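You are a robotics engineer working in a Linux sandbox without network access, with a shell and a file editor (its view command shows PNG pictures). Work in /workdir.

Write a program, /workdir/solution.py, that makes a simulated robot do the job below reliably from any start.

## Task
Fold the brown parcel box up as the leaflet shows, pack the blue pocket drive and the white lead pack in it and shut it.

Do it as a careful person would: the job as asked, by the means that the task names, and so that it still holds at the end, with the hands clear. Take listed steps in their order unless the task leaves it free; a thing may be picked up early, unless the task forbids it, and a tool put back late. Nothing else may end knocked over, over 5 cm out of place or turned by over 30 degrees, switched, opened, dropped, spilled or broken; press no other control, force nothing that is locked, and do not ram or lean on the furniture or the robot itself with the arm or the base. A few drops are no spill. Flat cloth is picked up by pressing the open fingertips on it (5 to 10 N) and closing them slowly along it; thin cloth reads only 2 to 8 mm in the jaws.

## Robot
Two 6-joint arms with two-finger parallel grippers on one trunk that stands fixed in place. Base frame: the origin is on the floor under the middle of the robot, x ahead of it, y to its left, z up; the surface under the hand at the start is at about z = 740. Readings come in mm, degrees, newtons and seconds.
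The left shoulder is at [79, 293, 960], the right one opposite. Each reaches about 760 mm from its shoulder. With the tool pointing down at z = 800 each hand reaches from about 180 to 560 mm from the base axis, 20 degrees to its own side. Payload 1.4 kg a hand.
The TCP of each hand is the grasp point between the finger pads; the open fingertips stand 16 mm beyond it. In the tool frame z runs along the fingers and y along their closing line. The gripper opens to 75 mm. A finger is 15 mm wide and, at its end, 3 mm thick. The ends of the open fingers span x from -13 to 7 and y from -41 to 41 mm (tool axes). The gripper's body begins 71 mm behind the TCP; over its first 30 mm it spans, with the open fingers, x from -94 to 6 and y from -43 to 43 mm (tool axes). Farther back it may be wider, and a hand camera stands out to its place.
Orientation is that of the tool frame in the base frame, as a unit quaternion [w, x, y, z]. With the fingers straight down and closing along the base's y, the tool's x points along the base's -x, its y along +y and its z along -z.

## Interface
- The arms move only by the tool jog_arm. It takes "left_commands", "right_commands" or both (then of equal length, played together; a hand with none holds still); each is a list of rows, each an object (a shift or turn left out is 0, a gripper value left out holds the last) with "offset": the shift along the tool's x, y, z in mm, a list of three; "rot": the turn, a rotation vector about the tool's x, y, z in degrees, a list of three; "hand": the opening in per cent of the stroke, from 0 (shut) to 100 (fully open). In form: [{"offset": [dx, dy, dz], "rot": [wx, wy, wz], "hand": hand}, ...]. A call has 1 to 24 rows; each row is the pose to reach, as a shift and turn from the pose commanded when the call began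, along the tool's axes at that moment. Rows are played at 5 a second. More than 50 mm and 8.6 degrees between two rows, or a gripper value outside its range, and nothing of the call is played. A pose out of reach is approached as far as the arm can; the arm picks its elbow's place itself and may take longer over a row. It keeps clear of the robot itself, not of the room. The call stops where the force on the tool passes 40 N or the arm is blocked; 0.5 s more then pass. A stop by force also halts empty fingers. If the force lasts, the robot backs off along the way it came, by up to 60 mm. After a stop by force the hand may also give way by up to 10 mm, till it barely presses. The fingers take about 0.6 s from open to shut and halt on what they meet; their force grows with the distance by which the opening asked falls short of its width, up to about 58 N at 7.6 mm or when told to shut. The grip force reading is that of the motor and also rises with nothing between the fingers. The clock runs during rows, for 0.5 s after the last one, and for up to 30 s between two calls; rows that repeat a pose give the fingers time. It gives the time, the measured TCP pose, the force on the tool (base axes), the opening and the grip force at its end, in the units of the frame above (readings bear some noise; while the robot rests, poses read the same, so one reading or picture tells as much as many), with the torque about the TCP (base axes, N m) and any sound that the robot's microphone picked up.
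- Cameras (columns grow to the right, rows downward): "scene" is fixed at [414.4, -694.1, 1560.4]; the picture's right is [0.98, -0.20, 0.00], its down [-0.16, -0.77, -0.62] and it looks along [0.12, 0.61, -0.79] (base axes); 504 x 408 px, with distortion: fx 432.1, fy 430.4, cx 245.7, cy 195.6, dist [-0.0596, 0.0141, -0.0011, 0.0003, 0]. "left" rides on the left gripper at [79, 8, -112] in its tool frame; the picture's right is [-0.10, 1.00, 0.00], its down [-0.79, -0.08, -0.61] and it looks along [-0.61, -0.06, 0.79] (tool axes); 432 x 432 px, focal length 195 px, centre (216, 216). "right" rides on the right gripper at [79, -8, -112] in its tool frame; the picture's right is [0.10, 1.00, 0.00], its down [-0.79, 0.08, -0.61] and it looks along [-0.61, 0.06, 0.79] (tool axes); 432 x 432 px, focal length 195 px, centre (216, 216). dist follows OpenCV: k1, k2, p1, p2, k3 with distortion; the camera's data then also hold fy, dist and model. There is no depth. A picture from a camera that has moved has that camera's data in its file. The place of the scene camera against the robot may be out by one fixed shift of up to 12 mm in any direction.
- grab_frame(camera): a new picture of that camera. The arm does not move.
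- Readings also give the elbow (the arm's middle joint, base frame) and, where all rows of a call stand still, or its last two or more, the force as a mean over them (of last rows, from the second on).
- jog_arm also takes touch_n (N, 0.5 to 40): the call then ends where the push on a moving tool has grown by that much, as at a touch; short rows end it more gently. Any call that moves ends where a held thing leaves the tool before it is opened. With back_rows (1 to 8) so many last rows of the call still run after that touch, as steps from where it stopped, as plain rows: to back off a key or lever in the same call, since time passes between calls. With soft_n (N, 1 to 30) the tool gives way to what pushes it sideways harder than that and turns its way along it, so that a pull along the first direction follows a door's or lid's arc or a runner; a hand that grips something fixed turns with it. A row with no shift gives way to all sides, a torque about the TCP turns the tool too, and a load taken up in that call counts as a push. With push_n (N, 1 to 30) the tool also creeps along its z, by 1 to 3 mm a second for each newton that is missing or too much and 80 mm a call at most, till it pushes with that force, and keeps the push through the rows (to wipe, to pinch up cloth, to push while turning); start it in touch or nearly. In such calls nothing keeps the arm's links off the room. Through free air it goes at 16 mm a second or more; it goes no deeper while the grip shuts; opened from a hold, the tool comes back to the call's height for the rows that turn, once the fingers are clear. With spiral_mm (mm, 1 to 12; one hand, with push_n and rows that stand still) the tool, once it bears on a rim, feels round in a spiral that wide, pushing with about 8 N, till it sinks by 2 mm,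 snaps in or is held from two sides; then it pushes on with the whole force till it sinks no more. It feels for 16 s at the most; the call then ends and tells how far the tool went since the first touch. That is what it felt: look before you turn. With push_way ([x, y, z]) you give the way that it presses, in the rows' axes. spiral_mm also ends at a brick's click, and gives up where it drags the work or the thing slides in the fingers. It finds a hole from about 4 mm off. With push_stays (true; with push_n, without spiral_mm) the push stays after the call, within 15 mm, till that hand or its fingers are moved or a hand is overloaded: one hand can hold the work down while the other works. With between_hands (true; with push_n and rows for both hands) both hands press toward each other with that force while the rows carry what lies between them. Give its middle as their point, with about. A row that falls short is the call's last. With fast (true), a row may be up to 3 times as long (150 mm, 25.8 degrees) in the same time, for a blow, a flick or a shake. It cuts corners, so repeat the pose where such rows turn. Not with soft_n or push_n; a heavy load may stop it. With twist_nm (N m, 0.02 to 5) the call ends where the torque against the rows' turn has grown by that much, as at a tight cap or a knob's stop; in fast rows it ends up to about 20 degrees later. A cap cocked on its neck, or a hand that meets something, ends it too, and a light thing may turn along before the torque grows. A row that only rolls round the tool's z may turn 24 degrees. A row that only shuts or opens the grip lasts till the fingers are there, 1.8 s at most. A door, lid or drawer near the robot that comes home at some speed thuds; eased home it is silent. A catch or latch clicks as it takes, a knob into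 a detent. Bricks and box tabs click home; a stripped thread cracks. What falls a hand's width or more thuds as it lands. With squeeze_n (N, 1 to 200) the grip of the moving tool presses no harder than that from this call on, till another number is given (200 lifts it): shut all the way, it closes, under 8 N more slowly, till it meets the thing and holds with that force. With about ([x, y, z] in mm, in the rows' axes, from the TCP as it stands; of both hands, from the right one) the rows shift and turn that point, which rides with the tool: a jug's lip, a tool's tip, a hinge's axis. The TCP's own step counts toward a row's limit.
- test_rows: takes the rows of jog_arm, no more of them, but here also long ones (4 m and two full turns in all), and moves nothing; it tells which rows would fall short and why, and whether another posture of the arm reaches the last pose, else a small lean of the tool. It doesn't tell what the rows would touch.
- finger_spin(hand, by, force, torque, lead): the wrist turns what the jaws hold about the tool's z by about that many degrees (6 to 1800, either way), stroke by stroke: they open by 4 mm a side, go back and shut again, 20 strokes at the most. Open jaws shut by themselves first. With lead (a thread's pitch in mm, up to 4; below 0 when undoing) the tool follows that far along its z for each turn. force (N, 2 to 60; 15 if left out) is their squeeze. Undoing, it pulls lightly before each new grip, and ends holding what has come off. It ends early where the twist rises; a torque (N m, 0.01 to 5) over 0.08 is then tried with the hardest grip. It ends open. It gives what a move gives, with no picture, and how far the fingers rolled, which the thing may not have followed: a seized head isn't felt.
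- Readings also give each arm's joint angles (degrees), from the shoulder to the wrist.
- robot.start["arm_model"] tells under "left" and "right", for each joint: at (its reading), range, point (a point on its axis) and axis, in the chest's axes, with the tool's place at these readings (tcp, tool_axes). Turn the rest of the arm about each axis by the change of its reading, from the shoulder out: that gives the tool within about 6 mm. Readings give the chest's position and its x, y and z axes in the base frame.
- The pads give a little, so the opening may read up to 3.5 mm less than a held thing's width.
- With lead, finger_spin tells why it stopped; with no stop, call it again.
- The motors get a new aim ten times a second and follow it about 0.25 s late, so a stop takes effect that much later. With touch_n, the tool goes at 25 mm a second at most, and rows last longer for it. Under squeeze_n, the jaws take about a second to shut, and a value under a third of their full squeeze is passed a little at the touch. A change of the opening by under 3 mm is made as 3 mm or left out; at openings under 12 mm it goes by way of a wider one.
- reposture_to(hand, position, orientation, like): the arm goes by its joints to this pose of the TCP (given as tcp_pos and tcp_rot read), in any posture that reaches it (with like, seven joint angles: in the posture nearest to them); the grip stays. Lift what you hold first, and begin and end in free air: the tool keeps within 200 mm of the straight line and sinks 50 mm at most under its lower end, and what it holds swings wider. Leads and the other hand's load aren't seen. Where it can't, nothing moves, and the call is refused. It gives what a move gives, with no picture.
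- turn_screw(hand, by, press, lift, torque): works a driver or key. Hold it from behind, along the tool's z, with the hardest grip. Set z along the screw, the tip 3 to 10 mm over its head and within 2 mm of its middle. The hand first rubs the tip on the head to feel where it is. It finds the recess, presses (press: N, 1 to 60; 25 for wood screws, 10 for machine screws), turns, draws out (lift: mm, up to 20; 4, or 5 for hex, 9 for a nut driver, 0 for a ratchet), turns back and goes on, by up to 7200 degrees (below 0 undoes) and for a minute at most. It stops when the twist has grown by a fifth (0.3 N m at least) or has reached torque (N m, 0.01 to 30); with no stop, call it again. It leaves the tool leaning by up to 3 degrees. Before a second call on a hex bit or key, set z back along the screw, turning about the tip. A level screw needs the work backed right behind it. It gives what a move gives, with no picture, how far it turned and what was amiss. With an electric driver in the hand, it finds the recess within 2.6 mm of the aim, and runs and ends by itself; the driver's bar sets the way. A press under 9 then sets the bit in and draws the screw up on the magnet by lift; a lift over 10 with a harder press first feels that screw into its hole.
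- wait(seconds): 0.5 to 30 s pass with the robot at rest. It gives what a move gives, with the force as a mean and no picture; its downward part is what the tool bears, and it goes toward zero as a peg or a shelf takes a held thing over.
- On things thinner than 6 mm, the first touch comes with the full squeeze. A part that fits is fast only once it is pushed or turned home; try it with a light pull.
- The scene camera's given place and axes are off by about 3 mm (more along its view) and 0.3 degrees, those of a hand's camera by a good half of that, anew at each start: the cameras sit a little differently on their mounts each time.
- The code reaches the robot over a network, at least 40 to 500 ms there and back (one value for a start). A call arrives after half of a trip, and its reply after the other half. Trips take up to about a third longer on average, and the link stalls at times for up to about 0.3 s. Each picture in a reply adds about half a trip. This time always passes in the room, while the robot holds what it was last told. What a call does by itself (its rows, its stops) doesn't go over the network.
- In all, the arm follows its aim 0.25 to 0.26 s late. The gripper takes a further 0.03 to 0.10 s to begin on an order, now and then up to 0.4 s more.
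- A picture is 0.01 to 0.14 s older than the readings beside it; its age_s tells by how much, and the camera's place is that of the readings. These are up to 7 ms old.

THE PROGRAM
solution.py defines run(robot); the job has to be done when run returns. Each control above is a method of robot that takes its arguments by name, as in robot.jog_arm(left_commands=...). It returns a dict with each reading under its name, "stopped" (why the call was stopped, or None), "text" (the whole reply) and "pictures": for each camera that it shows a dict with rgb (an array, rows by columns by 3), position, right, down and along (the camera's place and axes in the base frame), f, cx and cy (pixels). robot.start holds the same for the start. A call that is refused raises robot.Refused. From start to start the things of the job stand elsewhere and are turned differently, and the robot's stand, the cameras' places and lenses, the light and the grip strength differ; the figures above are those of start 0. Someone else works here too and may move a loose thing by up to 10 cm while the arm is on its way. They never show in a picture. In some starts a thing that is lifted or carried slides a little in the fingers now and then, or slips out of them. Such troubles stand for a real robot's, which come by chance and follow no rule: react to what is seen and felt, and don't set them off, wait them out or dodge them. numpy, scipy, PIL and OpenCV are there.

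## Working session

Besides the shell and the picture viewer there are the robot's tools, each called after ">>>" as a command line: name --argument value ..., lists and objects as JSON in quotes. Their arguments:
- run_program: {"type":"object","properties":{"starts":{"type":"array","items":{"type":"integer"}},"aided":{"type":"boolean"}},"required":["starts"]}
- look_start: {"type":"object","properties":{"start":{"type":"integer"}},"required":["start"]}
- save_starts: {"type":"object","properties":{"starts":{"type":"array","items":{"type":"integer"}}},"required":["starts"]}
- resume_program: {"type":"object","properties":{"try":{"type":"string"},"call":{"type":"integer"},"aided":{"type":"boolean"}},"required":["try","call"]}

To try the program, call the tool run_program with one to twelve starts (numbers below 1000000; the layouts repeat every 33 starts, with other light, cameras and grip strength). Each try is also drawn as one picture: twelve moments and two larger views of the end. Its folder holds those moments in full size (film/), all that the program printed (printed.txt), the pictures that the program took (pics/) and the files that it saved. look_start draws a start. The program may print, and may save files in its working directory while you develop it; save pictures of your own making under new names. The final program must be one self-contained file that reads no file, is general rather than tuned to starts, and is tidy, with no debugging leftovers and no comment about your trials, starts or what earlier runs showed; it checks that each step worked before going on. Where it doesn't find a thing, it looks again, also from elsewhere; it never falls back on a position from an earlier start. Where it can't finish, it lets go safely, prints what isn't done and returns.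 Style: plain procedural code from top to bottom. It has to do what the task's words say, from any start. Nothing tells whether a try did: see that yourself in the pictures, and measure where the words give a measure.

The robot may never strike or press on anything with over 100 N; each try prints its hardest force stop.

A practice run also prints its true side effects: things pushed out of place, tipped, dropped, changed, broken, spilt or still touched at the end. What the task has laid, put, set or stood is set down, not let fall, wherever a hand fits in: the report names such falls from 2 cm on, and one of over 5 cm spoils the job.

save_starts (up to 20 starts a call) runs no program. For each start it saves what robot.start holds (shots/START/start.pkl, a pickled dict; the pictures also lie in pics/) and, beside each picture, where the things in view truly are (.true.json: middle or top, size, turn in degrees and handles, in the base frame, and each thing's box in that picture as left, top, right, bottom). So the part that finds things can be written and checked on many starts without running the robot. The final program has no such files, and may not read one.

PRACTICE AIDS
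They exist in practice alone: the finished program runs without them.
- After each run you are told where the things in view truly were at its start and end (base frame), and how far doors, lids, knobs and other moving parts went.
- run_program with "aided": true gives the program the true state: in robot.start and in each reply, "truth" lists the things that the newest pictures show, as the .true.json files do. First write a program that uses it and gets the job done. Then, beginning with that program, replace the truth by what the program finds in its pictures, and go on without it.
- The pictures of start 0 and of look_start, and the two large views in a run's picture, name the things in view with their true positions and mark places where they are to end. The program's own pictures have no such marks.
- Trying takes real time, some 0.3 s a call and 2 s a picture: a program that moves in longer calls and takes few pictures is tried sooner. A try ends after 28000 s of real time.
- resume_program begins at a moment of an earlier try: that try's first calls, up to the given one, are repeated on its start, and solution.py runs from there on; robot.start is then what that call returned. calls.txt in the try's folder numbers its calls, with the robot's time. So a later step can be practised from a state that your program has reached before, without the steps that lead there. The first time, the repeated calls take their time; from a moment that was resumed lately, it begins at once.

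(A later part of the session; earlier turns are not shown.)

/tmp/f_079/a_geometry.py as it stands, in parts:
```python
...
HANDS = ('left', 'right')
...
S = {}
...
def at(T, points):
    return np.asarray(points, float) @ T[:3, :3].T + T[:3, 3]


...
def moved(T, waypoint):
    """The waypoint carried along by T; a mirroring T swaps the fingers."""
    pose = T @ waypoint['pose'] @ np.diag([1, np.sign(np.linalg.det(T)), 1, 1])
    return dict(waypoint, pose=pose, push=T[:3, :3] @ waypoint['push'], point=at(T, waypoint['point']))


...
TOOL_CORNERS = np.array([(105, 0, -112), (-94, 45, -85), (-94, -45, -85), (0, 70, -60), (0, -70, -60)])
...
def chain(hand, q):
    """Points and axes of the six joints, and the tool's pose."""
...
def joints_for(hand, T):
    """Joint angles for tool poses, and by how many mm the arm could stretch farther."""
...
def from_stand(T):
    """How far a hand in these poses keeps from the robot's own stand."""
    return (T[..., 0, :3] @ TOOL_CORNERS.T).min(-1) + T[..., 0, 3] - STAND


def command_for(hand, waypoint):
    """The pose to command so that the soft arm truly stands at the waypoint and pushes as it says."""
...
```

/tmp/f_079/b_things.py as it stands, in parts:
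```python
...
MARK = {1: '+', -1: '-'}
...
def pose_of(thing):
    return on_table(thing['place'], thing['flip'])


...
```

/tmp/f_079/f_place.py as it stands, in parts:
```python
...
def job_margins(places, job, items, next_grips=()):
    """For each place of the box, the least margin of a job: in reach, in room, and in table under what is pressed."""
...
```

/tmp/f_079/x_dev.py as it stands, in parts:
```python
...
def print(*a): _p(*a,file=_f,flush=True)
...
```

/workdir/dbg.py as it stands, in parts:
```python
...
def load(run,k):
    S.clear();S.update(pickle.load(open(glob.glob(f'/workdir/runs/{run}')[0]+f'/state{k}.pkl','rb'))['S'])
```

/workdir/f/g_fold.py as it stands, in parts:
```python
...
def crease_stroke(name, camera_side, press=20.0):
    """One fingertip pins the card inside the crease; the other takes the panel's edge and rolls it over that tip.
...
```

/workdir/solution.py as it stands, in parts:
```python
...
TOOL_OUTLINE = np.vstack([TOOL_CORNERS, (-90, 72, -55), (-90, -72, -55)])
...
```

```bash
cd /workdir && python3 - <<'E'
import pickle,numpy as np
np.set_printoptions(suppress=True,linewidth=200,precision=1)
A,B,C=[pickle.load(open(f'/tmp/b_{f}.pkl','rb')) for f in('03','14','24')]
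for a,b,c in zip(A,B,C):
    if a[2][:4]=='side' and a[6]>=76: print(a[0],a[1],a[2],'true %.1f'%a[6],'| %.1f %.1f %.1f'%(a[5]-a[6],b[5]-a[6],c[5]-a[6]),a[4],b[4])
E
```

```text
080_start102 [142, 144] side- true 76.2 | 1.5 0.9 1.5 [ 0.6 -1.4  0.1] [ 0.1 -1.4  0.1]
080_start102 [152] side- true 80.9 | 1.3 1.3 1.3 [-0. -1.  0.] [-0. -1.  0.]
080_start102 [256] side+ true 80.2 | 1.7 1.7 1.7 [-0.7 -0.2  0.2] [-0.7 -0.2  0.2]
080_start107 [157, 159] side- true 77.7 | 5.8 0.8 5.8 [ 3.2 -1.5  0.2] [-0.6 -0.7 -0.3]
080_start107 [253] side+ true 80.0 | 1.6 1.6 1.6 [-0.4 -0.5 -0.5] [-0.4 -0.5 -0.5]
080_start115 [167] side- true 80.1 | 0.9 0.8 0.9 [ 0.3  0.1 -0.2] [ 0.3  0.1 -0.2]
080_start115 [187] side- true 82.2 | 0.6 0.7 0.6 [ 0.5 -1.  -0.3] [ 0.6 -1.  -0.3]
080_start115 [284, 286] side+ true 76.2 | 0.5 0.5 0.5 [ 1.7 -0.3 -0.2] [ 1.7 -0.3 -0.2]
080_start115 [303] side+ true 80.0 | 8.5 12.7 8.4 [ 0.7 -1.   0.2] [ 0.6 -1.1  0.2]
080_start124 [119, 121] side- true 77.8 | 0.9 0.7 0.9 [0.6 0.9 0.6] [0.5 0.9 0.6]
080_start124 [141] side- true 82.0 | 0.9 0.9 0.9 [0.2 0.2 0.4] [0.2 0.2 0.4]
080_start124 [223, 225] side+ true 77.2 | 1.0 0.9 1.0 [-0.2 -1.  -0.1] [-0.2 -1.  -0.1]
080_start124 [243] side+ true 81.4 | 1.4 1.4 1.4 [ 0.7 -0.1  0.6] [ 0.7 -0.1  0.6]
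080_start22 [115, 117] side- true 77.6 | 5.1 6.3 5.1 [6.5 0.6 0.1] [7.6 0.8 0. ]
080_start22 [175, 177] side+ true 77.6 | 1.1 1.1 1.1 [-0.9 -1.3  0.5] [-1.  -1.3  0.5]
080_start22 [195] side+ true 82.0 | 1.3 1.3 1.3 [ 0.2  0.5 -0.2] [ 0.2  0.4 -0.2]
080_start36 [109, 111] side- true 76.8 | 1.2 1.2 1.4 [ 0.3 -0.6  0.4] [ 0.2 -0.6  0.4]
080_start36 [119] side- true 81.3 | 1.5 1.6 1.5 [-1.2  0.5  0.2] [-1.2  0.5  0.2]
080_start36 [128, 130, 134] side- true 81.3 | 1.3 1.3 1.3 [-1.   0.8 -0. ] [-1.   0.8 -0. ]
080_start36 [193, 195] side+ true 76.1 | 1.2 1.2 1.2 [-0.7 -0.6  0.7] [-0.8 -0.6  0.7]
080_start36 [213] side+ true 80.0 | 1.7 1.7 1.7 [-1.5  1.3 -0. ] [-1.5  1.3 -0. ]
080_start53 [126, 128] side- true 77.4 | 6.4 1.7 6.5 [ 4.3  1.4 -0.7] [ 0.5  0.1 -0.3]
080_start53 [205] side+ true 79.5 | 1.5 1.5 1.5 [-0.   0.4 -0.4] [-0.   0.3 -0.4]
080_start53 [213] side+ true 81.7 | 1.3 1.4 1.3 [ 0.3  0.6 -0.7] [ 0.3  0.6 -0.7]
080_start60 [118, 120] side- true 77.3 | 10.2 1.6 1.7 [ 5.8 -1.9 -0.8] [-1.4  1.6 -0.3]
080_start60 [184, 186] side+ true 77.7 | 0.5 0.5 0.5 [-0.6  0.5 -0.3] [-0.5  0.7 -0.3]
080_start60 [202] side+ true 82.2 | 1.2 1.3 1.3 [-1.5  1.3  0.5] [-1.3  1.3  0.5]
080_start61 [94, 96] side- true 77.9 | 9.9 2.0 9.9 [8.6 0.9 0.6] [1.6 0.6 0.9]
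080_start61 [149, 151] side+ true 77.5 | 0.1 0.1 0.1 [ 1.9 -0.   0.6] [ 1.8 -0.1  0.6]
080_start61 [167] side+ true 81.5 | 1.3 0.9 0.7 [0.4 1.4 0.3] [0.5 1.4 0.3]
080_start62 [115, 117] side- true 76.6 | 0.9 0.8 0.9 [ 0.5 -0.1  0.3] [ 0.4 -0.   0.3]
080_start62 [125] side- true 80.3 | 0.4 0.4 0.4 [0.3 0.3 0.5] [0.3 0.3 0.5]
080_start62 [133] side- true 82.4 | 0.9 0.8 0.8 [-0.6 -0.1 -0.3] [-0.6 -0.1 -0.3]
080_start62 [206] side+ true 77.9 | 1.0 1.0 1.0 [-0.5  0.1  0.2] [-0.4  0.2  0.2]
080_start62 [222] side+ true 80.8 | 0.7 0.7 0.7 [-0.1 -0.3 -0.1] [-0.1 -0.3 -0.1]
080_start63 [118, 120] side- true 77.5 | 1.7 1.5 1.7 [-0.4 -0.9 -0.3] [-0.6 -0.8 -0.3]
080_start63 [128] side- true 82.0 | 1.1 1.1 1.1 [-0.9 -1.  -0.3] [-0.9 -1.  -0.3]
080_start64 [107, 109] side- true 77.4 | 1.3 1.2 1.3 [ 0.7  0.5 -0.7] [ 0.5  0.5 -0.7]
080_start64 [117] side- true 81.5 | 1.1 1.1 1.1 [-0.2  0.7 -0. ] [-0.2  0.7 -0. ]
080_start64 [174, 176] side+ true 76.0 | -0.5 -0.4 -0.5 [ 0.1  0.7 -0.4] [ 0.1  0.7 -0.3]
080_start64 [184] side+ true 79.0 | -0.5 -0.6 -0.5 [ 0.7  0.9 -0.2] [ 0.8  1.  -0.2]
080_start64 [200] side+ true 81.1 | 1.1 1.1 1.1 [-0.3  0.7 -0.6] [-0.3  0.7 -0.6]
```

```bash
cd /workdir && cat t25.py; cat dbg.py; grep -n "side" runs/080_start115/out.txt | head -5; grep -n "s+=" runs/080_start115/out.txt | head -30;  grep -n "s-=" runs/080_start22/out.txt | head -30
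```

```text
# t25.py RUN n : draw the look that ends at call n: picture, masks, estimate (yellow) and truth (green)
exec(open('dbg.py').read())
d=glob.glob(f'runs/{sys.argv[1]}')[0];N=int(sys.argv[2])
shots={s['n']:s for s in pickle.load(open(d+'/shots.pkl','rb'))};looks=pickle.load(open(d+'/looks.pkl','rb'))
load(sys.argv[1],2)
L=[l for l in looks if max(l['n'])==N][0];print(L['creases'],L['place'],{k:round(v) for k,v in L['angles'].items()},{k:round(v) for k,v in L['A'].items()})
def mkview(s):
    v=new_view(s['pic']);S['fit']=s['fit'];S['camera']=s['camera'];c=s['cam']
    if c=='scene': return dict(v,pose=S['camera']['scene'])
    read=v['pose']@inv(S['camera'][c]);return dict(v,hand=c,read=read,pose=camera_at(c,read,S['fit'][c]))
views=[mkview(shots[n]) for n in L['n']]
S['box'].update(place=L['place'].copy(),angles=dict(L['angles']),flip=L['flip'])
print(follow_box(views,L['creases'],L['reach']),S['box']['place'],{k:round(S['box']['angles'][k]) for k in L['creases']})
rows=[]
for v in views:
    im=v['rgb'][...,::-1].astype(np.uint8).copy();m=np.stack([v['table']*255,v['card']*255,v['floor']*255],-1).astype(np.uint8)
    ims=[cv2.resize(x,None,fx=1.6,fy=1.6) for x in (im,m)]
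    for ang,col in ((S['box']['angles'],(0,255,255)),({**S['box']['angles'],**{k:a for k,a in L['A'].items() if k in S['box']['angles']}},(255,0,255))):
        b=dict(S['box'],angles=ang);P=at(inv(v['pose'])@pose_of(b),points_of(b))
        for u,w in pixels(v,P)*1.6:
            if abs(u)<2000 and abs(w)<2000: cv2.circle(ims[0],(int(u),int(w)),1,col,-1)
    rows.append(np.hstack(ims))
cv2.imwrite('v/a.png',np.vstack([r[:,:min(x.shape[1] for x in rows)] for r in rows]))
import sys,glob,pickle,os,time
for f in sorted(glob.glob('/workdir/f/*.py')):
    if '/x_' not in f: exec(compile(open(f).read(),f,'exec'))
np.set_printoptions(suppress=True,linewidth=200,precision=1)
def load(run,k):
    S.clear();S.update(pickle.load(open(glob.glob(f'/workdir/runs/{run}')[0]+f'/state{k}.pkl','rb'))['S'])
4:== 2 fold_sides call 58 t 131.3 
9:Folding the side-: stopped in row 15 (right hand): the force on the tool passed its limit at 40 N (the readings are from after the stop); the commanded pose is now the measured one.
20:189 t469 look [ 436 -143  182] err [ 0.3 -0.9 -0.3] s+=0(0)
22:207 t517 look [ 467 -273  221] err [ 0.7 -0.9  0.4] s+=17(16)
23:217 t541 look [ 476 -268  221] err [ 0.6 -1.2 -0.1] s+=33(32)
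25:235 t590 look [ 452 -286  222] err [ 1.5 -0.4 -0.3] s+=68(68)
31:286 t742 look [ 470 -257  220] err [ 1.7 -0.3 -0.2] s+=77(76) fe+=-1(-1) be+=-1(-1)
33:303 t792 look [ 457 -289  221] err [ 0.7 -1.   0.2] s+=89(80) fe+=1(-0) be+=-0(-0)
35:307 t799 look [ 457 -288  221] err [ 0.2 -0.7 -0. ] fe+=-5(-0) s+=82(80)
38:339 t873 look [499   9 179] err [ 0.  -0.5  0.1] fe+=89(91) s+=82(80)
42:370 t924 look [468  22 174] err [ 0.1 -0.1  0. ] be+=1(0) s+=81(80)
43:384 t953 look [469  24 175] err [-0.1  0.3 -0.4] be+=85(92) s+=81(80)
53:468 t1124 look [470  14 227] err [0.2 0.7 0.1] F=90(89) T=96(93) I=79(86) s+=90(90) fe+=99(90) be+=88(91) s-=91(90) fe-=93(90) be-=88(92)
5:52 t114 look [ 479 -118  210] err [ 1.3 -0.5  0. ] s-=-0(0)
7:69 t142 look [ 396 -182  214] err [ 1.4 -0.2  0. ] s-=11(11)
10:81 t163 look [ 382 -194  216] err [ 1.8 -0.4  0.3] s-=26(24)
12:98 t192 look [ 407 -147  215] err [ 2.5 -0.8  0.5] s-=51(49)
13:107 t209 look [ 407 -147  215] err [ 2.1 -0.1 -0.3] s-=70(69) fe-=-2(-1) be-=-0(-1)
14:117 t230 look [ 398 -156  213] err [6.5 0.6 0.1] s-=83(78) fe-=-0(-0) be-=0(-0)
29:226 t458 look [432 -49 181] err [-0.3 -1.3 -0.4] fe-=-1(-0) s-=77(76)
30:240 t487 look [428 -47 181] err [-0.1 -0.6 -0.2] fe-=96(94) s-=79(78)
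33:262 t521 look [429 -48 181] err [-0.3 -1.  -0.1] be-=0(-0) s-=78(78)
34:276 t548 look [428 -47 181] err [-0.6 -0.9 -0.3] be-=91(92) s-=79(78)
45:352 t706 look [436 -36 231] err [ 0.2 -0.7  0.2] F=90(89) T=97(94) I=79(86) s+=90(90) fe+=82(90) be+=90(92) s-=91(90) fe-=102(90) be-=88(91)
```

```bash
cd /workdir && python3 t25.py 080_start22 117 && cp v/a.png v/b.png && python3 t25.py 080_start115 303
```

```text
{'side-': (np.float64(39.94025209879567), 102), 'front ear-': (-35, 8), 'back ear-': (-35, 8)} [ 406.6 -147.4  214.9] {'front': 0, 'top': 0, 'inner': 0, 'back': 0, 'lid': 0, 'flap': 0, 'side+': 0, 'front ear+': 0, 'back ear+': 0, 'wing+': 0, 'side-': 87, 'front ear-': -2, 'back ear-': 0, 'wing-': 0} {'inner': 0, 'top': 0, 'front': 0, 'front ear+': 0, 'wing+': 0, 'back ear+': 0, 'front ear-': 0, 'side+': 0, 'side-': 78, 'lid': 0, 'back': 0, 'back ear-': 0, 'flap': 0, 'wing-': 0}
True [ 398.  -155.7  213.2] {'side-': 83, 'front ear-': 0, 'back ear-': 0}
{'side+': (np.float64(68.68652600851289), 102), 'front ear+': (-35, 8), 'back ear+': (-35, 8)} [ 444.6 -297.4  222.2] {'front': 0, 'top': 0, 'inner': 0, 'back': 0, 'lid': 0, 'flap': 0, 'side+': 89, 'front ear+': -1, 'back ear+': -1, 'wing+': 0, 'side-': 83, 'front ear-': -3, 'back ear-': -1, 'wing-': 0} {'flap': 0, 'wing+': 0, 'lid': 0, 'wing-': 0, 'back ear+': 0, 'back': 0, 'front ear+': 0, 'back ear-': -1, 'side+': 80, 'side-': 81, 'front': 0, 'top': 0, 'inner': 0, 'front ear-': -1}
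True [ 457.3 -288.5  221.3] {'side+': 89, 'front ear+': 1, 'back ear+': 0}
```

View /workdir/v/b.png

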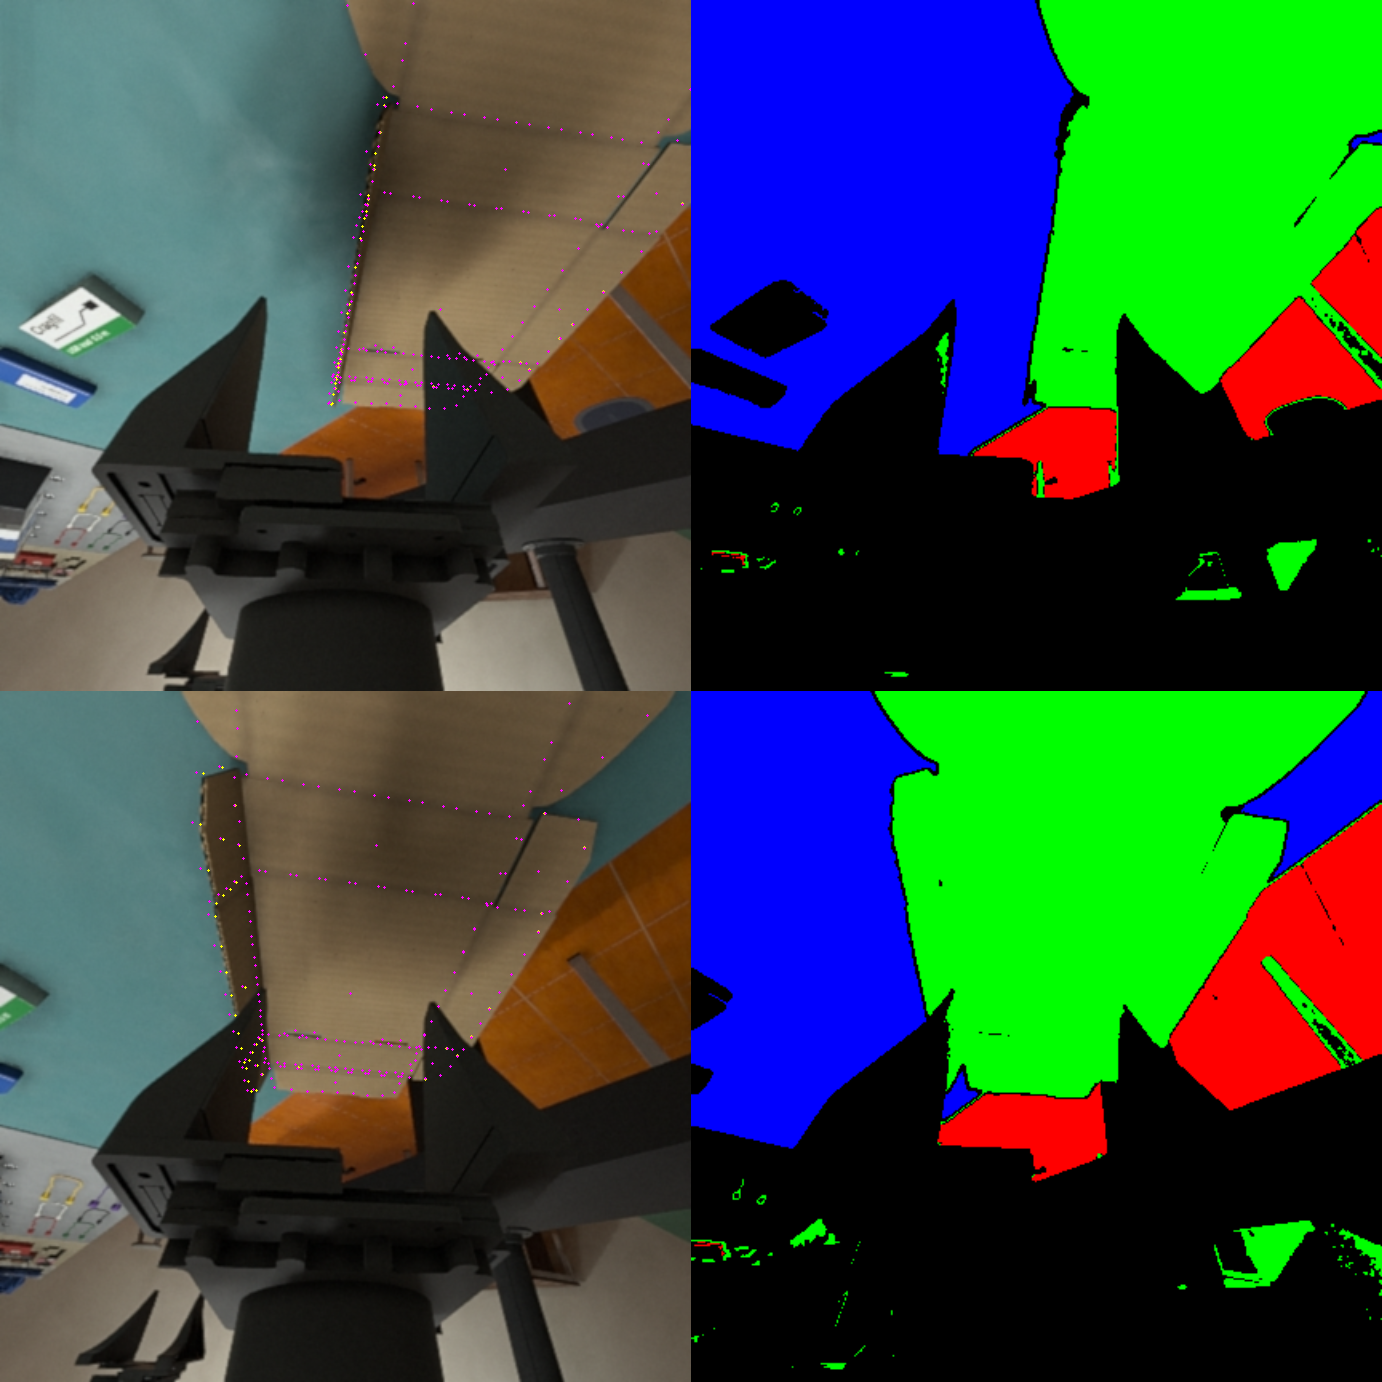

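View /workdir/v/a.png

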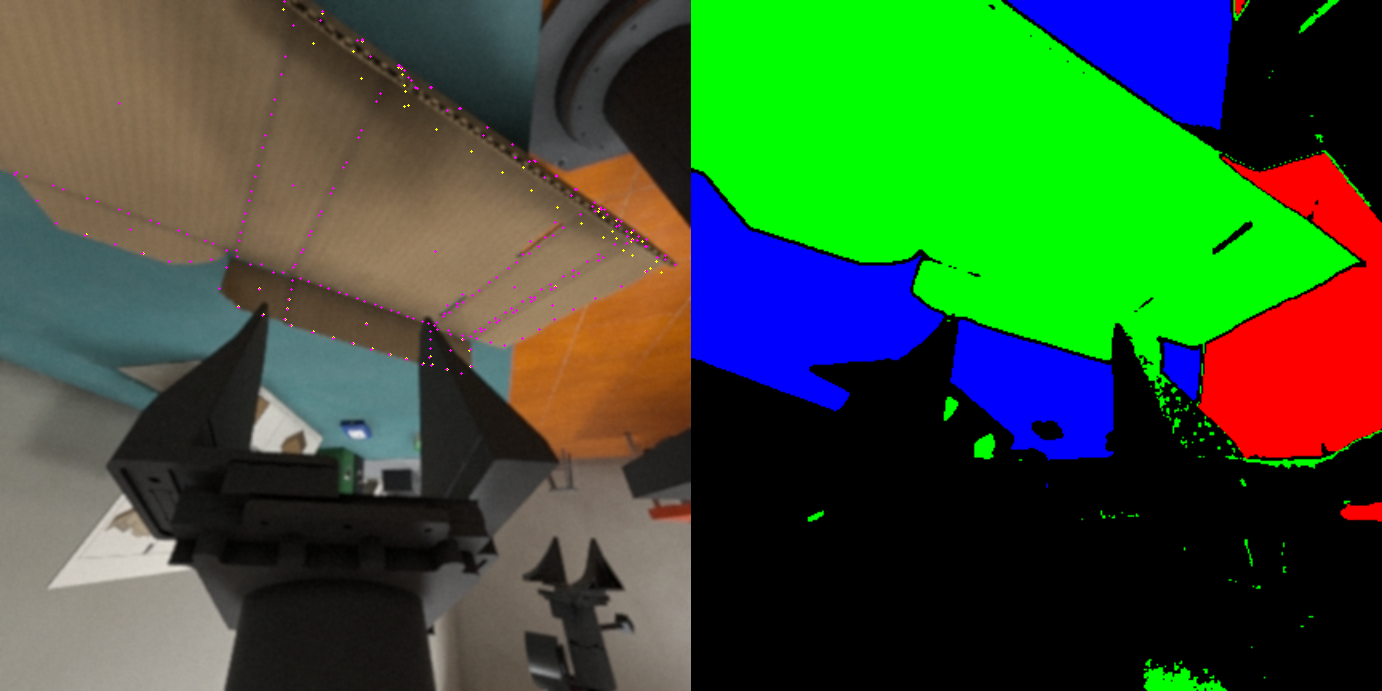

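```bash
cd /workdir && cp -r f /tmp/f_080 && cat runs/080_start63/out.txt | cut -c1-330 | sed -n 1,60p; cat ed.py; cat mock.py
```

```text
== 0 look_around call 0 t 0.0 
calibrated t 101.6 off [4.8 0.9 0.4] n rrrrrrrrllllllll mis [3. 2. 3. 3. 3. 2. 4. 3. 3. 4. 3. 2. 3. 2. 1. 5.]
== 1 clear_the_table call 52 t 113.8 
== 2 fold_sides call 70 t 158.9 
74 t165 look [ 369 -169  172] err [-0.   0.5 -0. ] s-=-1(0)
83 t181 look [323  -4 168] err [-1.1 -0.5  0.1] 
92 t199 look [323  -3 169] err [-0.7  0.1  0.1] s-=20(19)
101 t217 look [316  -3 169] err [-0.6 -0.7 -0.1] s-=39(37)
110 t236 look [319  -3 169] err [-1.3  0.2 -0.2] s-=69(67) fe-=-2(-1) be-=-1(-1)
120 t259 look [312  -3 170] err [-0.4 -0.9 -0.3] s-=79(78) fe-=-0(-0) be-=0(-0)
128 t280 look [310  -3 170] err [-0.9 -1.  -0.3] s-=83(82) fe-=-2(-3) be-=-3(-3)
130 t282 look [309  -2 170] err [-2.1 -0.2 -0. ] s+=-1(0)
139 t304 look [361  60 162] err [-1.2  0.9 -0.2] 
  !! 141 ['act:1252', 'fold_alone:1259'] ["left hand out of reach, approached as far as the arm can: row 2 (row 2: the arm would meet the robot's body; short by 15.0 mm and 0.0 degrees)"]
Folding the side+: a pose was out of reach.
145 t311 look [359  59 162] err [-2.3  0.1 -0.4] s+=-1(0)
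  !! 147 ['act:1252', 'fold_alone:1259'] ["left hand out of reach, approached as far as the arm can: row 2 (row 2: the arm would meet the robot's body; short by 13.0 mm and 0.0 degrees)"]
Folding the side+: a pose was out of reach.
152 t320 look [360  59 162] err [-1.9  0.4 -0.2] s+=-1(0)
  !! 154 ['act:1252', 'fold_alone:1259'] ["left hand out of reach, approached as far as the arm can: row 2 (row 2: the arm would meet the robot's body; short by 14.0 mm and 0.0 degrees)"]
Folding the side+: a pose was out of reach.
159 t328 look [360  60 162] err [-1.7  1.  -0.2] s+=-1(0)
  !! 161 ['act:1252', 'fold_alone:1259'] ["left hand out of reach, approached as far as the arm can: row 2 (row 2: the arm would meet the robot's body; short by 15.0 mm and 0.0 degrees)"]
Folding the side+: a pose was out of reach.
166 t336 look [359  59 162] err [-2.4  0.  -0.4] s+=-1(0)
  !! 168 ['act:1252', 'fold_alone:1259'] ["left hand out of reach, approached as far as the arm can: row 2 (row 2: the arm would meet the robot's body; short by 15.0 mm and 0.0 degrees)"]
Folding the side+: a pose was out of reach.
172 t344 look [360  59 162] err [-2.1  0.6 -0.3] s+=-1(0)
  !! 174 ['act:1252', 'fold_alone:1259'] ["left hand out of reach, approached as far as the arm can: row 3 (row 3: the arm would meet the robot's body; short by 24.0 mm and 0.0 degrees)"]
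Folding the side+: a pose was out of reach.
178 t351 look [360  59 162] err [-1.8  0.5 -0.3] s+=-1(0)
  !! 180 ['act:1252', 'fold_alone:1259'] ["left hand out of reach, approached as far as the arm can: row 2 (row 2: the arm would meet the robot's body; short by 14.0 mm and 0.0 degrees)"]
Folding the side+: a pose was out of reach.
184 t359 look [359  58 162] err [-2.7 -0.4 -0.5] s+=-1(0)
  !! 186 ['act:1252', 'fold_alone:1259'] ["left hand out of reach, approached as far as the arm can: row 2 (row 2: the arm would meet the robot's body; short by 16.0 mm and 0.0 degrees)"]
Folding the side+: a pose was out of reach.
191 t367 look [360  59 162] err [-1.9  0.5 -0.3] s+=-1(0)
  !! 193 ['act:1252', 'fold_alone:1259'] ["left hand out of reach, approached as far as the arm can: row 2 (row 2: the arm would meet the robot's body; short by 15.0 mm and 0.0 degrees)"]
Folding the side+: a pose was out of reach.
198 t375 look [359  59 162] err [-2.3  0.1 -0.4] s+=-1(0)
  !! 200 ['act:1252', 'fold_alone:1259'] ["left hand out of reach, approached as far as the arm can: row 2 (row 2: the arm would meet the robot's body; short by 15.0 mm and 0.0 degrees)"]
Folding the side+: a pose was out of reach.
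205 t384 look [359  59 162] err [-2.3  0.1 -0.4] s+=-1(0)
  !! 207 ['act:1252', 'fold_alone:1259'] ["left hand out of reach, approached as far as the arm can: row 2 (row 2: the arm would meet the robot's body; short by 18.0 mm and 0.0 degrees)"]
Folding the side+: a pose was out of reach.
212 t392 look [359  59 162] err [-2.3  0.3 -0.4] s+=-1(0)
  !! 214 ['act:1252', 'fold_alone:1259'] ["left hand out of reach, approached as far as the arm can: row 2 (row 2: the arm would meet the robot's body; short by 15.0 mm and 0.0 degrees)"]
Folding the side+: a pose was out of reach.
219 t400 look [359  59 162] err [-2.3  0.3 -0.4] s+=-1(0)
  !! 221 ['act:1252', 'fold_alone:1259'] ["left hand out of reach, approached as far as the arm can: row 2 (row 2: the arm would meet the robot's body; short by 17.0 mm and 0.0 degrees)"]
Folding the side+: a pose was out of reach.
226 t408 look [360  59 162] err [-2.2  0.2 -0.4] s+=-1(0)
  !! 228 ['act:1252', 'fold_alone:1259'] ["left hand out of reach, approached as far as the arm can: row 2 (row 2: the arm would meet the robot's body; short by 17.0 mm and 0.0 degrees)"]
Folding the side+: a pose was out of reach.
233 t416 look [359  59 162] err [-2.3  0.2 -0.3] s+=-1(0)
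FAILED Folding the side+ did not work be-:-3 fe-:-3 s-:82
real 566
def ed(p,*pairs):
    p='/workdir/f/'+p;s=open(p).read()
    for a,b in zip(pairs[::2],pairs[1::2]):
        assert s.count(a)==1,(s.count(a),a)
        s=s.replace(a,b)
    open(p,'w').write(s)
# mock.py STATEFILE... : runs the plan from state1 with no physics and no vision; lists reach trouble
import sys,glob,pickle,os,time
for f in sorted(glob.glob('/workdir/f/*.py')):
    if '/x_' not in f: exec(compile(open(f).read(),f,'exec'))
np.set_printoptions(suppress=True,linewidth=200,precision=0)
V=os.environ.get('V')
class Robot:
    class Refused(Exception): pass
    def __init__(s): s.T=dict(S['command']);s.t=0;s.gap={h:75 for h in HANDS};s.n=0
    def reply(s):
        r=dict(stopped=None,text='',time_s=s.t)
        for h,T in s.T.items():
            x,y,z,w=Rotation.from_matrix(T[:3,:3]).as_quat();r[h+'_tcp_pos']=T[:3,3];r[h+'_tcp_rot']=[w,x,y,z];r[h+'_finger_gap']=s.gap[h] or 50;r[h+'_joint angles']=[0]*7;r[h+'_contact_force']=np.zeros(3);r[h+'_grasp_force']=0
        return r
    def reposture_to(s,**k): s.t+=1;return s.reply()
    def jog_arm(s,**k):
        for h in HANDS:
            rows=k.get(h+'_commands')
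            if not rows: continue
            assert len(rows)<=24;A=s.T[h];prev=A
            for r in rows:
                T=A@frame(r['offset'],turn(r['rot']));d,a=apart(prev,T);assert d<=50 and a<=8.6,(d,a);prev=T
                if h=='left' and BIN[0] is not None and binder_gap(h,T)<12: kk='BIN'+who();bad[kk]=min(bad.get(kk,99),round(binder_gap(h,T)));V and print(log[-1],kk,rows.index(r),len(rows),T[:3,3],T[:3,0]*10,binder_gap(h,T),clearance(h,T[None]))
            s.T[h]=prev;s.gap[h]=rows[-1]['hand']*.75;n=len(rows)
        s.t+=n*.2+.8;s.n+=1;return s.reply()
def who():
    fr=sys._getframe(2);w=[]
    while fr and len(w)<3:
        if fr.f_code.co_name not in('play','follow','follow_in_room','until','<lambda>','<listcomp>','<dictcomp>','go_to'): w.append(fr.f_code.co_name+':'+str(fr.f_lineno))
        fr=fr.f_back
    return '<'.join(w)
_cf=command_for;bad={}
def command_for(h,w):
    m=reach_margin(h,w['pose'])
    c=clearance(h,w['pose'][None])[0]
    if V=='air' and c<-6 and 'act' not in who()[:4] and 'hold' not in who()[:4]: k='AIR'+who();bad[k]=min(bad.get(k,0),round(float(c)))
    if m<-.5: k=h[0]+':'+who();bad[k]=min(bad.get(k,0),round(float(m)))
    return _cf(h,w)
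def shoot(c): S['robot'].t+=.5;S['pics']=S.get('pics',0)+1;return {}
def follow_box(v,c,r):
    a=S['box']['angles']
    if 'front' in c and a['front']<5: a['front']+=3 if a['front']<2 else 31
    if a['front']==48: a.update(front=90,top=90,inner=90);S['clicks']=2
    return True
def follow_item(i,v): return True
_take=take
def take(i,h,*a):
    try: _take(i,h,*a)
    except Failed as e:
        if 'rightly' not in str(e): raise
    i['thick0']=i['thick']
def wrap(n):
    f=globals()[n]
    def w(*a):
        r=f(*a);log.append(f"{n[:5]}{(a[0]['place'] if isinstance(a[0],dict) else S['box']['place']).round().astype(int)}");return r
    globals()[n]=w
for n in('carry_box','drag_blank','move_item','pull_nearer'): wrap(n)
_rf=ready_for
def ready_for(jobs,spare=1.5,next_grips=()):
    k=_rf(jobs,spare,next_grips);m=job_margins(S['box']['place'][None],jobs[k],S['items'],next_grips)[0]
    if m<spare: log.append(f'!m{m:.0f}')
    return k
def add_air():
    free=(S['footing']>0).astype(np.uint8);inside=free|(free.cumsum(0)==0)|(free.sum(0)<=25)
    a,b=(cv2.distanceTransform(p.astype(np.uint8),cv2.DIST_L2,5) for p in (inside,1-inside));S.setdefault('air',(a-b)*CELL)
BIN=[None]
def rechart(r):
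    global top_view
    BIN[0]=None
    if not os.path.exists(f'/tmp/tv/{r}.pkl'): return
    T=pickle.load(open(f'/tmp/tv/{r}.pkl','rb'));top_view=lambda v,c:T.max(0);chart_table([])
    for c in pickle.load(open(f'runs/{r}/calls.pkl','rb')):
        if 'ring binder' in c['P']:
            x,y=c['P']['ring binder'][:2].round()
            if x%10==8: x,y=x+3,y-85
            BIN[0]=np.array([x-143,y-40])+pickle.load(open(f'runs/{r}/state1.pkl','rb'))['off'][:2];return
def binder_gap(h,T):
    T=true_pose(h,T,S['fit'][h]);w=at(T,WRIST_IN_TOOL)
    P=np.vstack([at(T,np.vstack([TOOL_CORNERS,(-90,72,-55),(-90,-72,-55),(0,41,16),(0,-41,16)])),w+110*unit((w-arm_base(h))*(1,1,0))])
    d=np.column_stack([BIN[0][0]-P[:,0],BIN[0][1]-P[:,1],P[:,2]-TABLE-330])
    return np.where(d.max(1)>0,np.linalg.norm(np.maximum(d,0),axis=1),d.max(1)).min()
files={}
for d in sorted(glob.glob('/workdir/runs/*/state1.pkl')): files[int(d.split('start')[1].split('/')[0])]=d
for i in ([int(a) for a in sys.argv[1:]] or sorted({k%33:k for k in sorted(files)}.values(),key=lambda k:k%33)):
    S.clear();S.update(pickle.load(open(files[i],'rb'))['S']);S['adrift']=set();add_air();rechart(files[i].split('/')[-2]);S['stops']=0;S['trail']=[];S['robot']=Robot();S['reply']=S['robot'].reply();log=[];bad.clear();t0=time.time()
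    S['box']={**new_box(),'place':S['box']['place']}
    S['items']=[{**new_item(*a),'place':it['place']} for it,a in zip(S['items'],(('lead pack','white',100,50,20),('pocket drive','blue',98,54,17)))]
    S['box']['flip']=1.0 if cos(S['box']['place'][2])<0 else -1.0;S['front hand'],S['back hand']=HANDS[::int(S['box']['flip'])]
    try:
        for k,step in enumerate(STEPS[1:]):
            log.append(f'|{k+1}');step()
            if k==0: log.append(f"home{S['home'].astype(int)}")
    except Failed as e: log.append('FAILED '+str(e))
    print(i,re.sub(' +',' ',' '.join(log)).replace('[ ','['),bad or '','t',round(S['robot'].t),'pics',S['pics'],'cpu',round(time.time()-t0))
import resource;print('rss',resource.getrusage(resource.RUSAGE_SELF).ru_maxrss//1000)
```

```bash
cd /workdir && sed -n 138,143p runs/080_start63/calls.txt | cut -c1-400; cat > t34.py <<'E'
exec(open('dbg.py').read())
load('080_start63',2)
S['box']['place']=np.array([361,60,162.]);S['box']['angles']['side-']=83
for hand in HANDS:
  for side in MARK:
    parts=crease_stroke('side+',side)
    print(hand,side,job_margins(S['box']['place'][None],{hand:sum(parts,[])},S['items']))
    for w in parts[0][-1:]+parts[1][::3]:
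        w=moved(pose_of(S['box']),w);T=command_for(hand,w)
        print('   ',from_stand(w['pose']).round(),from_stand(T).round(),joints_for(hand,T)[0],T[:3,3],at(T,TOOL_CORNERS)[:,0],chain(hand,joints_for(hand,T)[0])[0][2:5].ravel())
E
python3 t34.py; grep -l "meet the robot" runs/0[67]*/out.txt runs/080*/out.txt | wc -l; grep -h "meet the robot" runs/07*/out.txt runs/080*/out.txt | cut -c1-150 | grep -v "act:1252" | head -20
```

```text
138 304.0 s jog_arm
139 304.1 s grab_frame
140 306.3 s jog_arm
141 307.3 s jog_arm
142 308.2 s jog_arm
143 309.4 s jog_arm
left 1 [9.]
    27.0 6.0 [ -41.7   21.5  139.6   20.4   -3.8 -108.5] [233.9 103.7 750.5] [189.8 227.6 310.3 168.2 296.8] [ 147.   222.4 1205.7  248.7  131.7  993.5  247.3  133.   919.5]
    27.0 6.0 [ -41.7   21.5  139.6   20.4   -3.8 -108.5] [233.9 103.7 750.5] [189.8 227.6 310.3 168.2 296.8] [ 147.   222.4 1205.7  248.7  131.7  993.5  247.3  133.   919.5]
    29.0 7.0 [ -41.5   22.   139.2   21.3   -4.4 -108.3] [234.1 107.4 749. ] [190.4 228.3 310.9 168.6 297.2] [ 148.9  221.3 1204.9  250.6  131.3  992.4  248.2  133.4  918.5]
    36.0 18.0 [ -40.2   24.6  133.7   27.1   -3.2 -107.2] [242.4 102.9 752.2] [204.9 241.2 323.9 180.3 308.8] [ 159.2  216.1 1200.1  271.   121.5  994.8  265.7  126.   921.1]
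    60.0 57.0 [ -37.1   35.2  115.9   42.9   -0.2 -104. ] [270.2  88.3 754.3] [249.8 283.5 364.3 218.9 344.4] [ 197.5  196.1 1175.6  333.8   93.1  990.1  319.5  103.9  918.3]
    88.0 95.0 [ -34.8   48.7   96.4   58.1    2.4 -100.8] [295.1  75.4 745.3] [291.3 324.8 400.9 256.8 375.1] [ 239.3  175.2 1134.1  394.7   67.1  967.5  370.8   83.8  899.5]
left -1 [7.4]
    22.0 1.0 [-56.4  27.3 128.9  22.1   1.7  56.7] [240.4  86.4 752.9] [282.4 245.6 162.8 305.2 176.5] [ 138.   182.7 1194.7  223.2   54.6  994.8  224.4   52.8  920.8]
    22.0 1.0 [-56.4  27.3 128.9  22.1   1.7  56.7] [240.4  86.4 752.9] [282.4 245.6 162.8 305.2 176.5] [ 138.   182.7 1194.7  223.2   54.6  994.8  224.4   52.8  920.8]
    25.0 2.0 [-56.1  27.7 128.6  22.2   2.4  57. ] [240.2  85.5 751.3] [283.6 246.5 163.7 305.8 177. ] [ 139.7  181.5 1193.7  225.3   54.2  993.5  226.4   52.6  919.6]
    33.0 14.0 [-54.3  30.1 123.5  27.7   4.5  59.1] [247.5  81.  753.7] [297.6 258.2 175.8 316.3 188.1] [ 148.9  176.3 1188.5  243.9   44.1  995.9  243.    45.4  921.9]
    61.0 53.0 [-49.7  39.9 106.4  43.4   9.7  66.1] [273.4  66.2 753.6] [343.1 294.4 215.2 349.2 226. ] [ 182.5  155.5 1162.4  302.7   13.8  991.8  294.6   23.3  918.9]
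    90.0 93.0 [-46.3  53.2  86.5  59.5  13.4  73.3] [299.   54.  742.2] [388.2 327.6 254.5 379.1 265.4] [ 220.1  132.7 1118.   361.3  -14.7  969.9  344.4    2.8  900. ]
right 1 [-10.2]
    27.0 29.0 [63.6 62.1 64.3 56.3 -0.5 -6.9] [254.8  84.6 748.3] [223.1 246.2 331.  190.6 322.5] [ 172.5  -73.  1083.5  275.9  135.5  986.3  274.3  132.4  912.4]
    27.0 29.0 [63.6 62.1 64.3 56.3 -0.5 -6.9] [254.8  84.6 748.3] [223.1 246.2 331.  190.6 322.5] [ 172.5  -73.  1083.5  275.9  135.5  986.3  274.3  132.4  912.4]
    29.0 30.0 [63.3 62.5 64.4 55.7 -0.9 -7.1] [256.2  84.6 744.8] [225.  248.1 332.9 192.3 324.2] [ 174.   -72.8 1081.9  278.1  134.5  983.   276.7  131.5  909.1]
    36.0 40.0 [61.4 63.2 62.3 57.7 -4.7 -9.3] [261.4  83.6 747.9] [237.9 258.5 343.  201.6 333.1] [ 182.3  -75.4 1078.8  294.2  130.4  985.4  292.3  126.8  911.6]
    60.0 72.0 [ 55.8  68.6  51.9  65.8 -15.3 -16.7] [280.6  81.3 752.1] [279.  292.5 374.3 233.6 360.9] [ 209.3  -80.1 1056.2  345.   119.8  983.7  340.4  113.1  910.2]
    88.0 107.0 [ 50.7  83.   26.4  82.5 -25.2 -25.6] [301.2  79.3 748. ] [321.8 327.4 403.8 268.6 387.5] [238.6 -81.7 992.1 397.6 112.5 967.4 387.9 100.7 895. ]
right -1 [-53.4]
    22.0 -7.0 [ 62.   45.4  97.4  45.8   0.4 118. ] [209.   60.8 745.7] [157.1 304.4 230.2 270.5 155.1] [ 157.6 -116.4 1145.4  249.5   56.7  986.7  244.3   47.   913.5]
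    22.0 -7.0 [ 62.   45.4  97.4  45.8   0.4 118. ] [209.   60.8 745.7] [157.1 304.4 230.2 270.5 155.1] [ 157.6 -116.4 1145.4  249.5   56.7  986.7  244.3   47.   913.5]
    25.0 -7.0 [ 61.7  45.8  97.5  46.6   0.3 118. ] [208.1  54.9 743.3] [158.2 304.3 229.9 270.5 154.9] [ 159.2 -115.9 1144.2  251.6   55.4  983.8  245.5   44.2  910.9]
    33.0 2.0 [ 59.4  46.2  95.9  48.5  -3.2 118. ] [214.5  55.7 748.6] [175.7 313.2 237.4 281.9 164. ] [ 167.1 -118.8 1142.7  267.8   51.5  986.2  260.8   39.7  913.5]
    61.0 35.0 [ 52.8  50.1  88.7  55.4 -12.7 118. ] [238.3  58.1 758.5] [234.  340.5 262.4 318.2 196.8] [ 194.6 -122.7 1129.3  319.3   41.7  984.3  308.3   27.2  912.6]
    90.0 73.0 [ 46.9  58.1  77.3  65.  -21.5 118. ] [265.   61.1 759.2] [296.4 365.3 289.4 353.4 235.2] [ 226.8 -121.8 1099.6  373.6   35.   967.5  356.    16.2  898.1]
7
  !! 102 ['act:1164', 'fold_alone:1171'] ["right hand out of reach, approached as far as the arm can: row 8 (row 8: the arm would meet the robot's bod
  !! 102 ['act:1195', 'fold_alone:1202'] ["right hand out of reach, approached as far as the arm can: row 9 (row 9: the arm would meet the robot's bod
  !! 312 ['lock:1482', 'fold_front:1491'] ["right hand out of reach, approached as far as the arm can: row 5 (row 5: the arm would meet the robot's bo
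  !! 305 ['lock:1482', 'fold_front:1491'] ["right hand out of reach, approached as far as the arm can: row 5 (row 5: the arm would meet the robot's bo
  !! 134 ['act:1216', 'fold_alone:1221'] ["right hand out of reach, approached as far as the arm can: row 3 (row 3: the arm would meet the robot's bod
  !! 302 ['lock:1482', 'fold_front:1491'] ["right hand out of reach, approached as far as the arm can: row 5 (row 5: the arm would meet the robot's bo
```

```bash
cd /workdir && ls runs/080_start63 | head -20; sed -n 1250,1254p runs/080_start63/solution.py 2>/dev/null; cat > t34.py <<'E'
exec(open('dbg.py').read())
load('080_start63',2)
for c in pickle.load(open('runs/080_start63/calls.pkl','rb')):
    if 138<=c['n']<=148: print(c['n'],c['who'],c['tips'])
S['box']['place']=np.array([361,60,162.]);S['box']['angles']['side-']=83
hand='left'
for side in MARK:
    parts=crease_stroke('side+',side)
    for w in parts[0][:4]:
        w=moved(pose_of(S['box']),w);T=command_for(hand,w)
        print('   ',from_stand(w['pose']).round(),from_stand(T).round(),joints_for(hand,T)[0],T[:3,3],w['jaws'],chain(hand,joints_for(hand,T)[0])[0][2:5].ravel());print(at(T,TOOL_OUTLINE).ravel())
E
python3 t34.py
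```

```text
calls.pkl
calls.txt
film
film.png
looks.pkl
out.txt
pics
printed.txt
shots.pkl
solution.py
state0.pkl
state1.pkl
state2.pkl
        park(other(hand))
        go_to(hand, down[0])
        follow({hand: down}, 25)
        lower = frame(-Z * bear_down(hand, down[-1]))
        follow({hand: [moved(lower, point) for point in pinned]}, squeeze_n=14)
138 ['travel:652', 'view_from:746', 'view_of_box:863'] {'left': (array([  2.2, -90.2, 109.8]), array([-2.2,  0.2, -0.2]), 75.0, 0.1)}
140 ['travel:652', 'go_to:657', 'act:1251'] {'left': (array([106.9,  -1.3,  55.3]), array([-1.1,  0.8,  0. ]), 70.0, 0.1)}
141 ['act:1252', 'fold_alone:1259', 'fold_sides:1928'] {'left': (array([107.8,  -0.6,  50.8]), array([-1.7, -0.1,  2. ]), 70.0, 0.1)}
142 ['back_off:704', 'fold_alone:1259', 'fold_sides:1928'] {'left': (array([105.8,  -0.3,  55.1]), array([-1. ,  1.6, -3. ]), 70.0, 0.1)}
143 ['rise:680', 'view_from:745', 'view_of_box:863'] {'left': (array([105.7,  -0.2, 110.2]), array([-1.5, -0. , -2. ]), 70.0, 0.0)}
144 ['travel:652', 'view_from:746', 'view_of_box:863'] {'left': (array([  0.1, -69.6, 111.3]), array([ 3.9, -0.1,  0.1]), 75.0, 0.0)}
146 ['travel:652', 'go_to:657', 'act:1251'] {'left': (array([106.2,  -1. ,  56.6]), array([-2.,  1., -1.]), 70.0, 0.1)}
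147 ['act:1252', 'fold_alone:1259', 'fold_sides:1928'] {'left': (array([105.5,  -0.7,  50.9]), array([-0.3,  1. ,  1.2]), 70.0, 0.1)}
148 ['anchor:628', 'act:1252', 'fold_alone:1259'] {}
    27.0 20.0 [ -41.5    9.9  134.9   30.9   -1.9 -108.3] [251.3  82.3 814.5] 70.0 [ 109.1  256.6 1220.   251.4  130.6 1054.3  255.6  126.9  980.6]
[201.4 -11.5 925.3 240.3 188.5 896.3 322.8 153.3 903.6 182.4 111.2 868.6 310.8  56.4 880.  216.3 194.7 864.1 348.3 138.3 875.8]
    27.0 20.0 [ -41.7   17.4  138.    20.4   -1.9 -108.5] [250.6  81.9 774.4] 70.0 [ 133.9  234.3 1211.9  250.9  130.1 1014.3  255.   126.5  940.5]
[200.8 -11.9 885.2 239.6 188.1 856.2 322.1 152.9 863.5 181.8 110.8 828.5 310.1  56.  839.8 215.6 194.2 824.1 347.6 137.9 835.7]
    27.0 20.0 [ -41.7   17.   137.9   20.9   -1.9 -108.5] [250.6  81.9 776.4] 70.0 [ 132.5  235.5 1212.5  250.9  130.1 1016.3  255.   126.5  942.5]
[200.8 -11.9 887.2 239.7 188.1 858.2 322.2 152.9 865.5 181.8 110.8 830.5 310.2  56.  841.9 215.7 194.3 826.1 347.7 137.9 837.7]
    27.0 20.0 [ -41.7   19.7  138.6   17.5   -1.9 -108.5] [250.4  81.8 763.4] 70.0 [ 141.4  227.5 1208.5  250.7  130.  1003.3  254.8  126.4  929.5]
[200.6 -12.  874.2 239.5 188.  845.2 322.  152.7 852.5 181.6 110.7 817.5 310.   55.9 828.8 215.5 194.1 813.1 347.5 137.8 824.7]
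    22.0 12.0 [-56.1  17.2 124.7  33.9  -2.6  57. ] [258.4  84.  816.6] 70.0 [ 114.8  218.4 1212.1  225.1   53.8 1056.1  228.1   49.4  982.3]
[290.8 184.5 928.  256.1 -17.1 905.2 173.6  18.1 897.5 317.9  58.8 882.3 189.5 113.5 870.4 284.8 -25.  877.7 152.8  31.3 865.3]
    22.0 11.0 [-56.3  23.7 127.5  24.7  -2.6  56.9] [257.7  83.5 776.5] 70.0 [ 129.9  195.2 1201.8  224.5   53.2 1016.1  227.5   48.8  942.3]
[290.2 183.9 888.  255.4 -17.6 865.2 173.   17.5 857.5 317.2  58.2 842.2 188.9 112.9 830.3 284.1 -25.6 837.6 152.1  30.7 825.3]
    22.0 11.0 [-56.3  23.3 127.4  25.1  -2.6  56.9] [257.7  83.5 778.5] 70.0 [ 129.1  196.4 1202.4  224.6   53.2 1018.1  227.5   48.8  944.3]
[290.2 184.  890.  255.5 -17.6 867.2 173.   17.6 859.5 317.2  58.2 844.3 188.9 112.9 832.3 284.1 -25.5 839.6 152.1  30.8 827.3]
    22.0 11.0 [-56.4  25.6 128.   22.2  -2.6  56.8] [257.5  83.3 765.5] 70.0 [ 134.4  188.2 1198.   224.4   53.  1005.1  227.3   48.6  931.2]
[290.  183.8 876.9 255.2 -17.8 854.1 172.8  17.4 846.5 317.   58.  831.2 188.7 112.8 819.3 283.9 -25.7 826.5 151.9  30.6 814.3]
```

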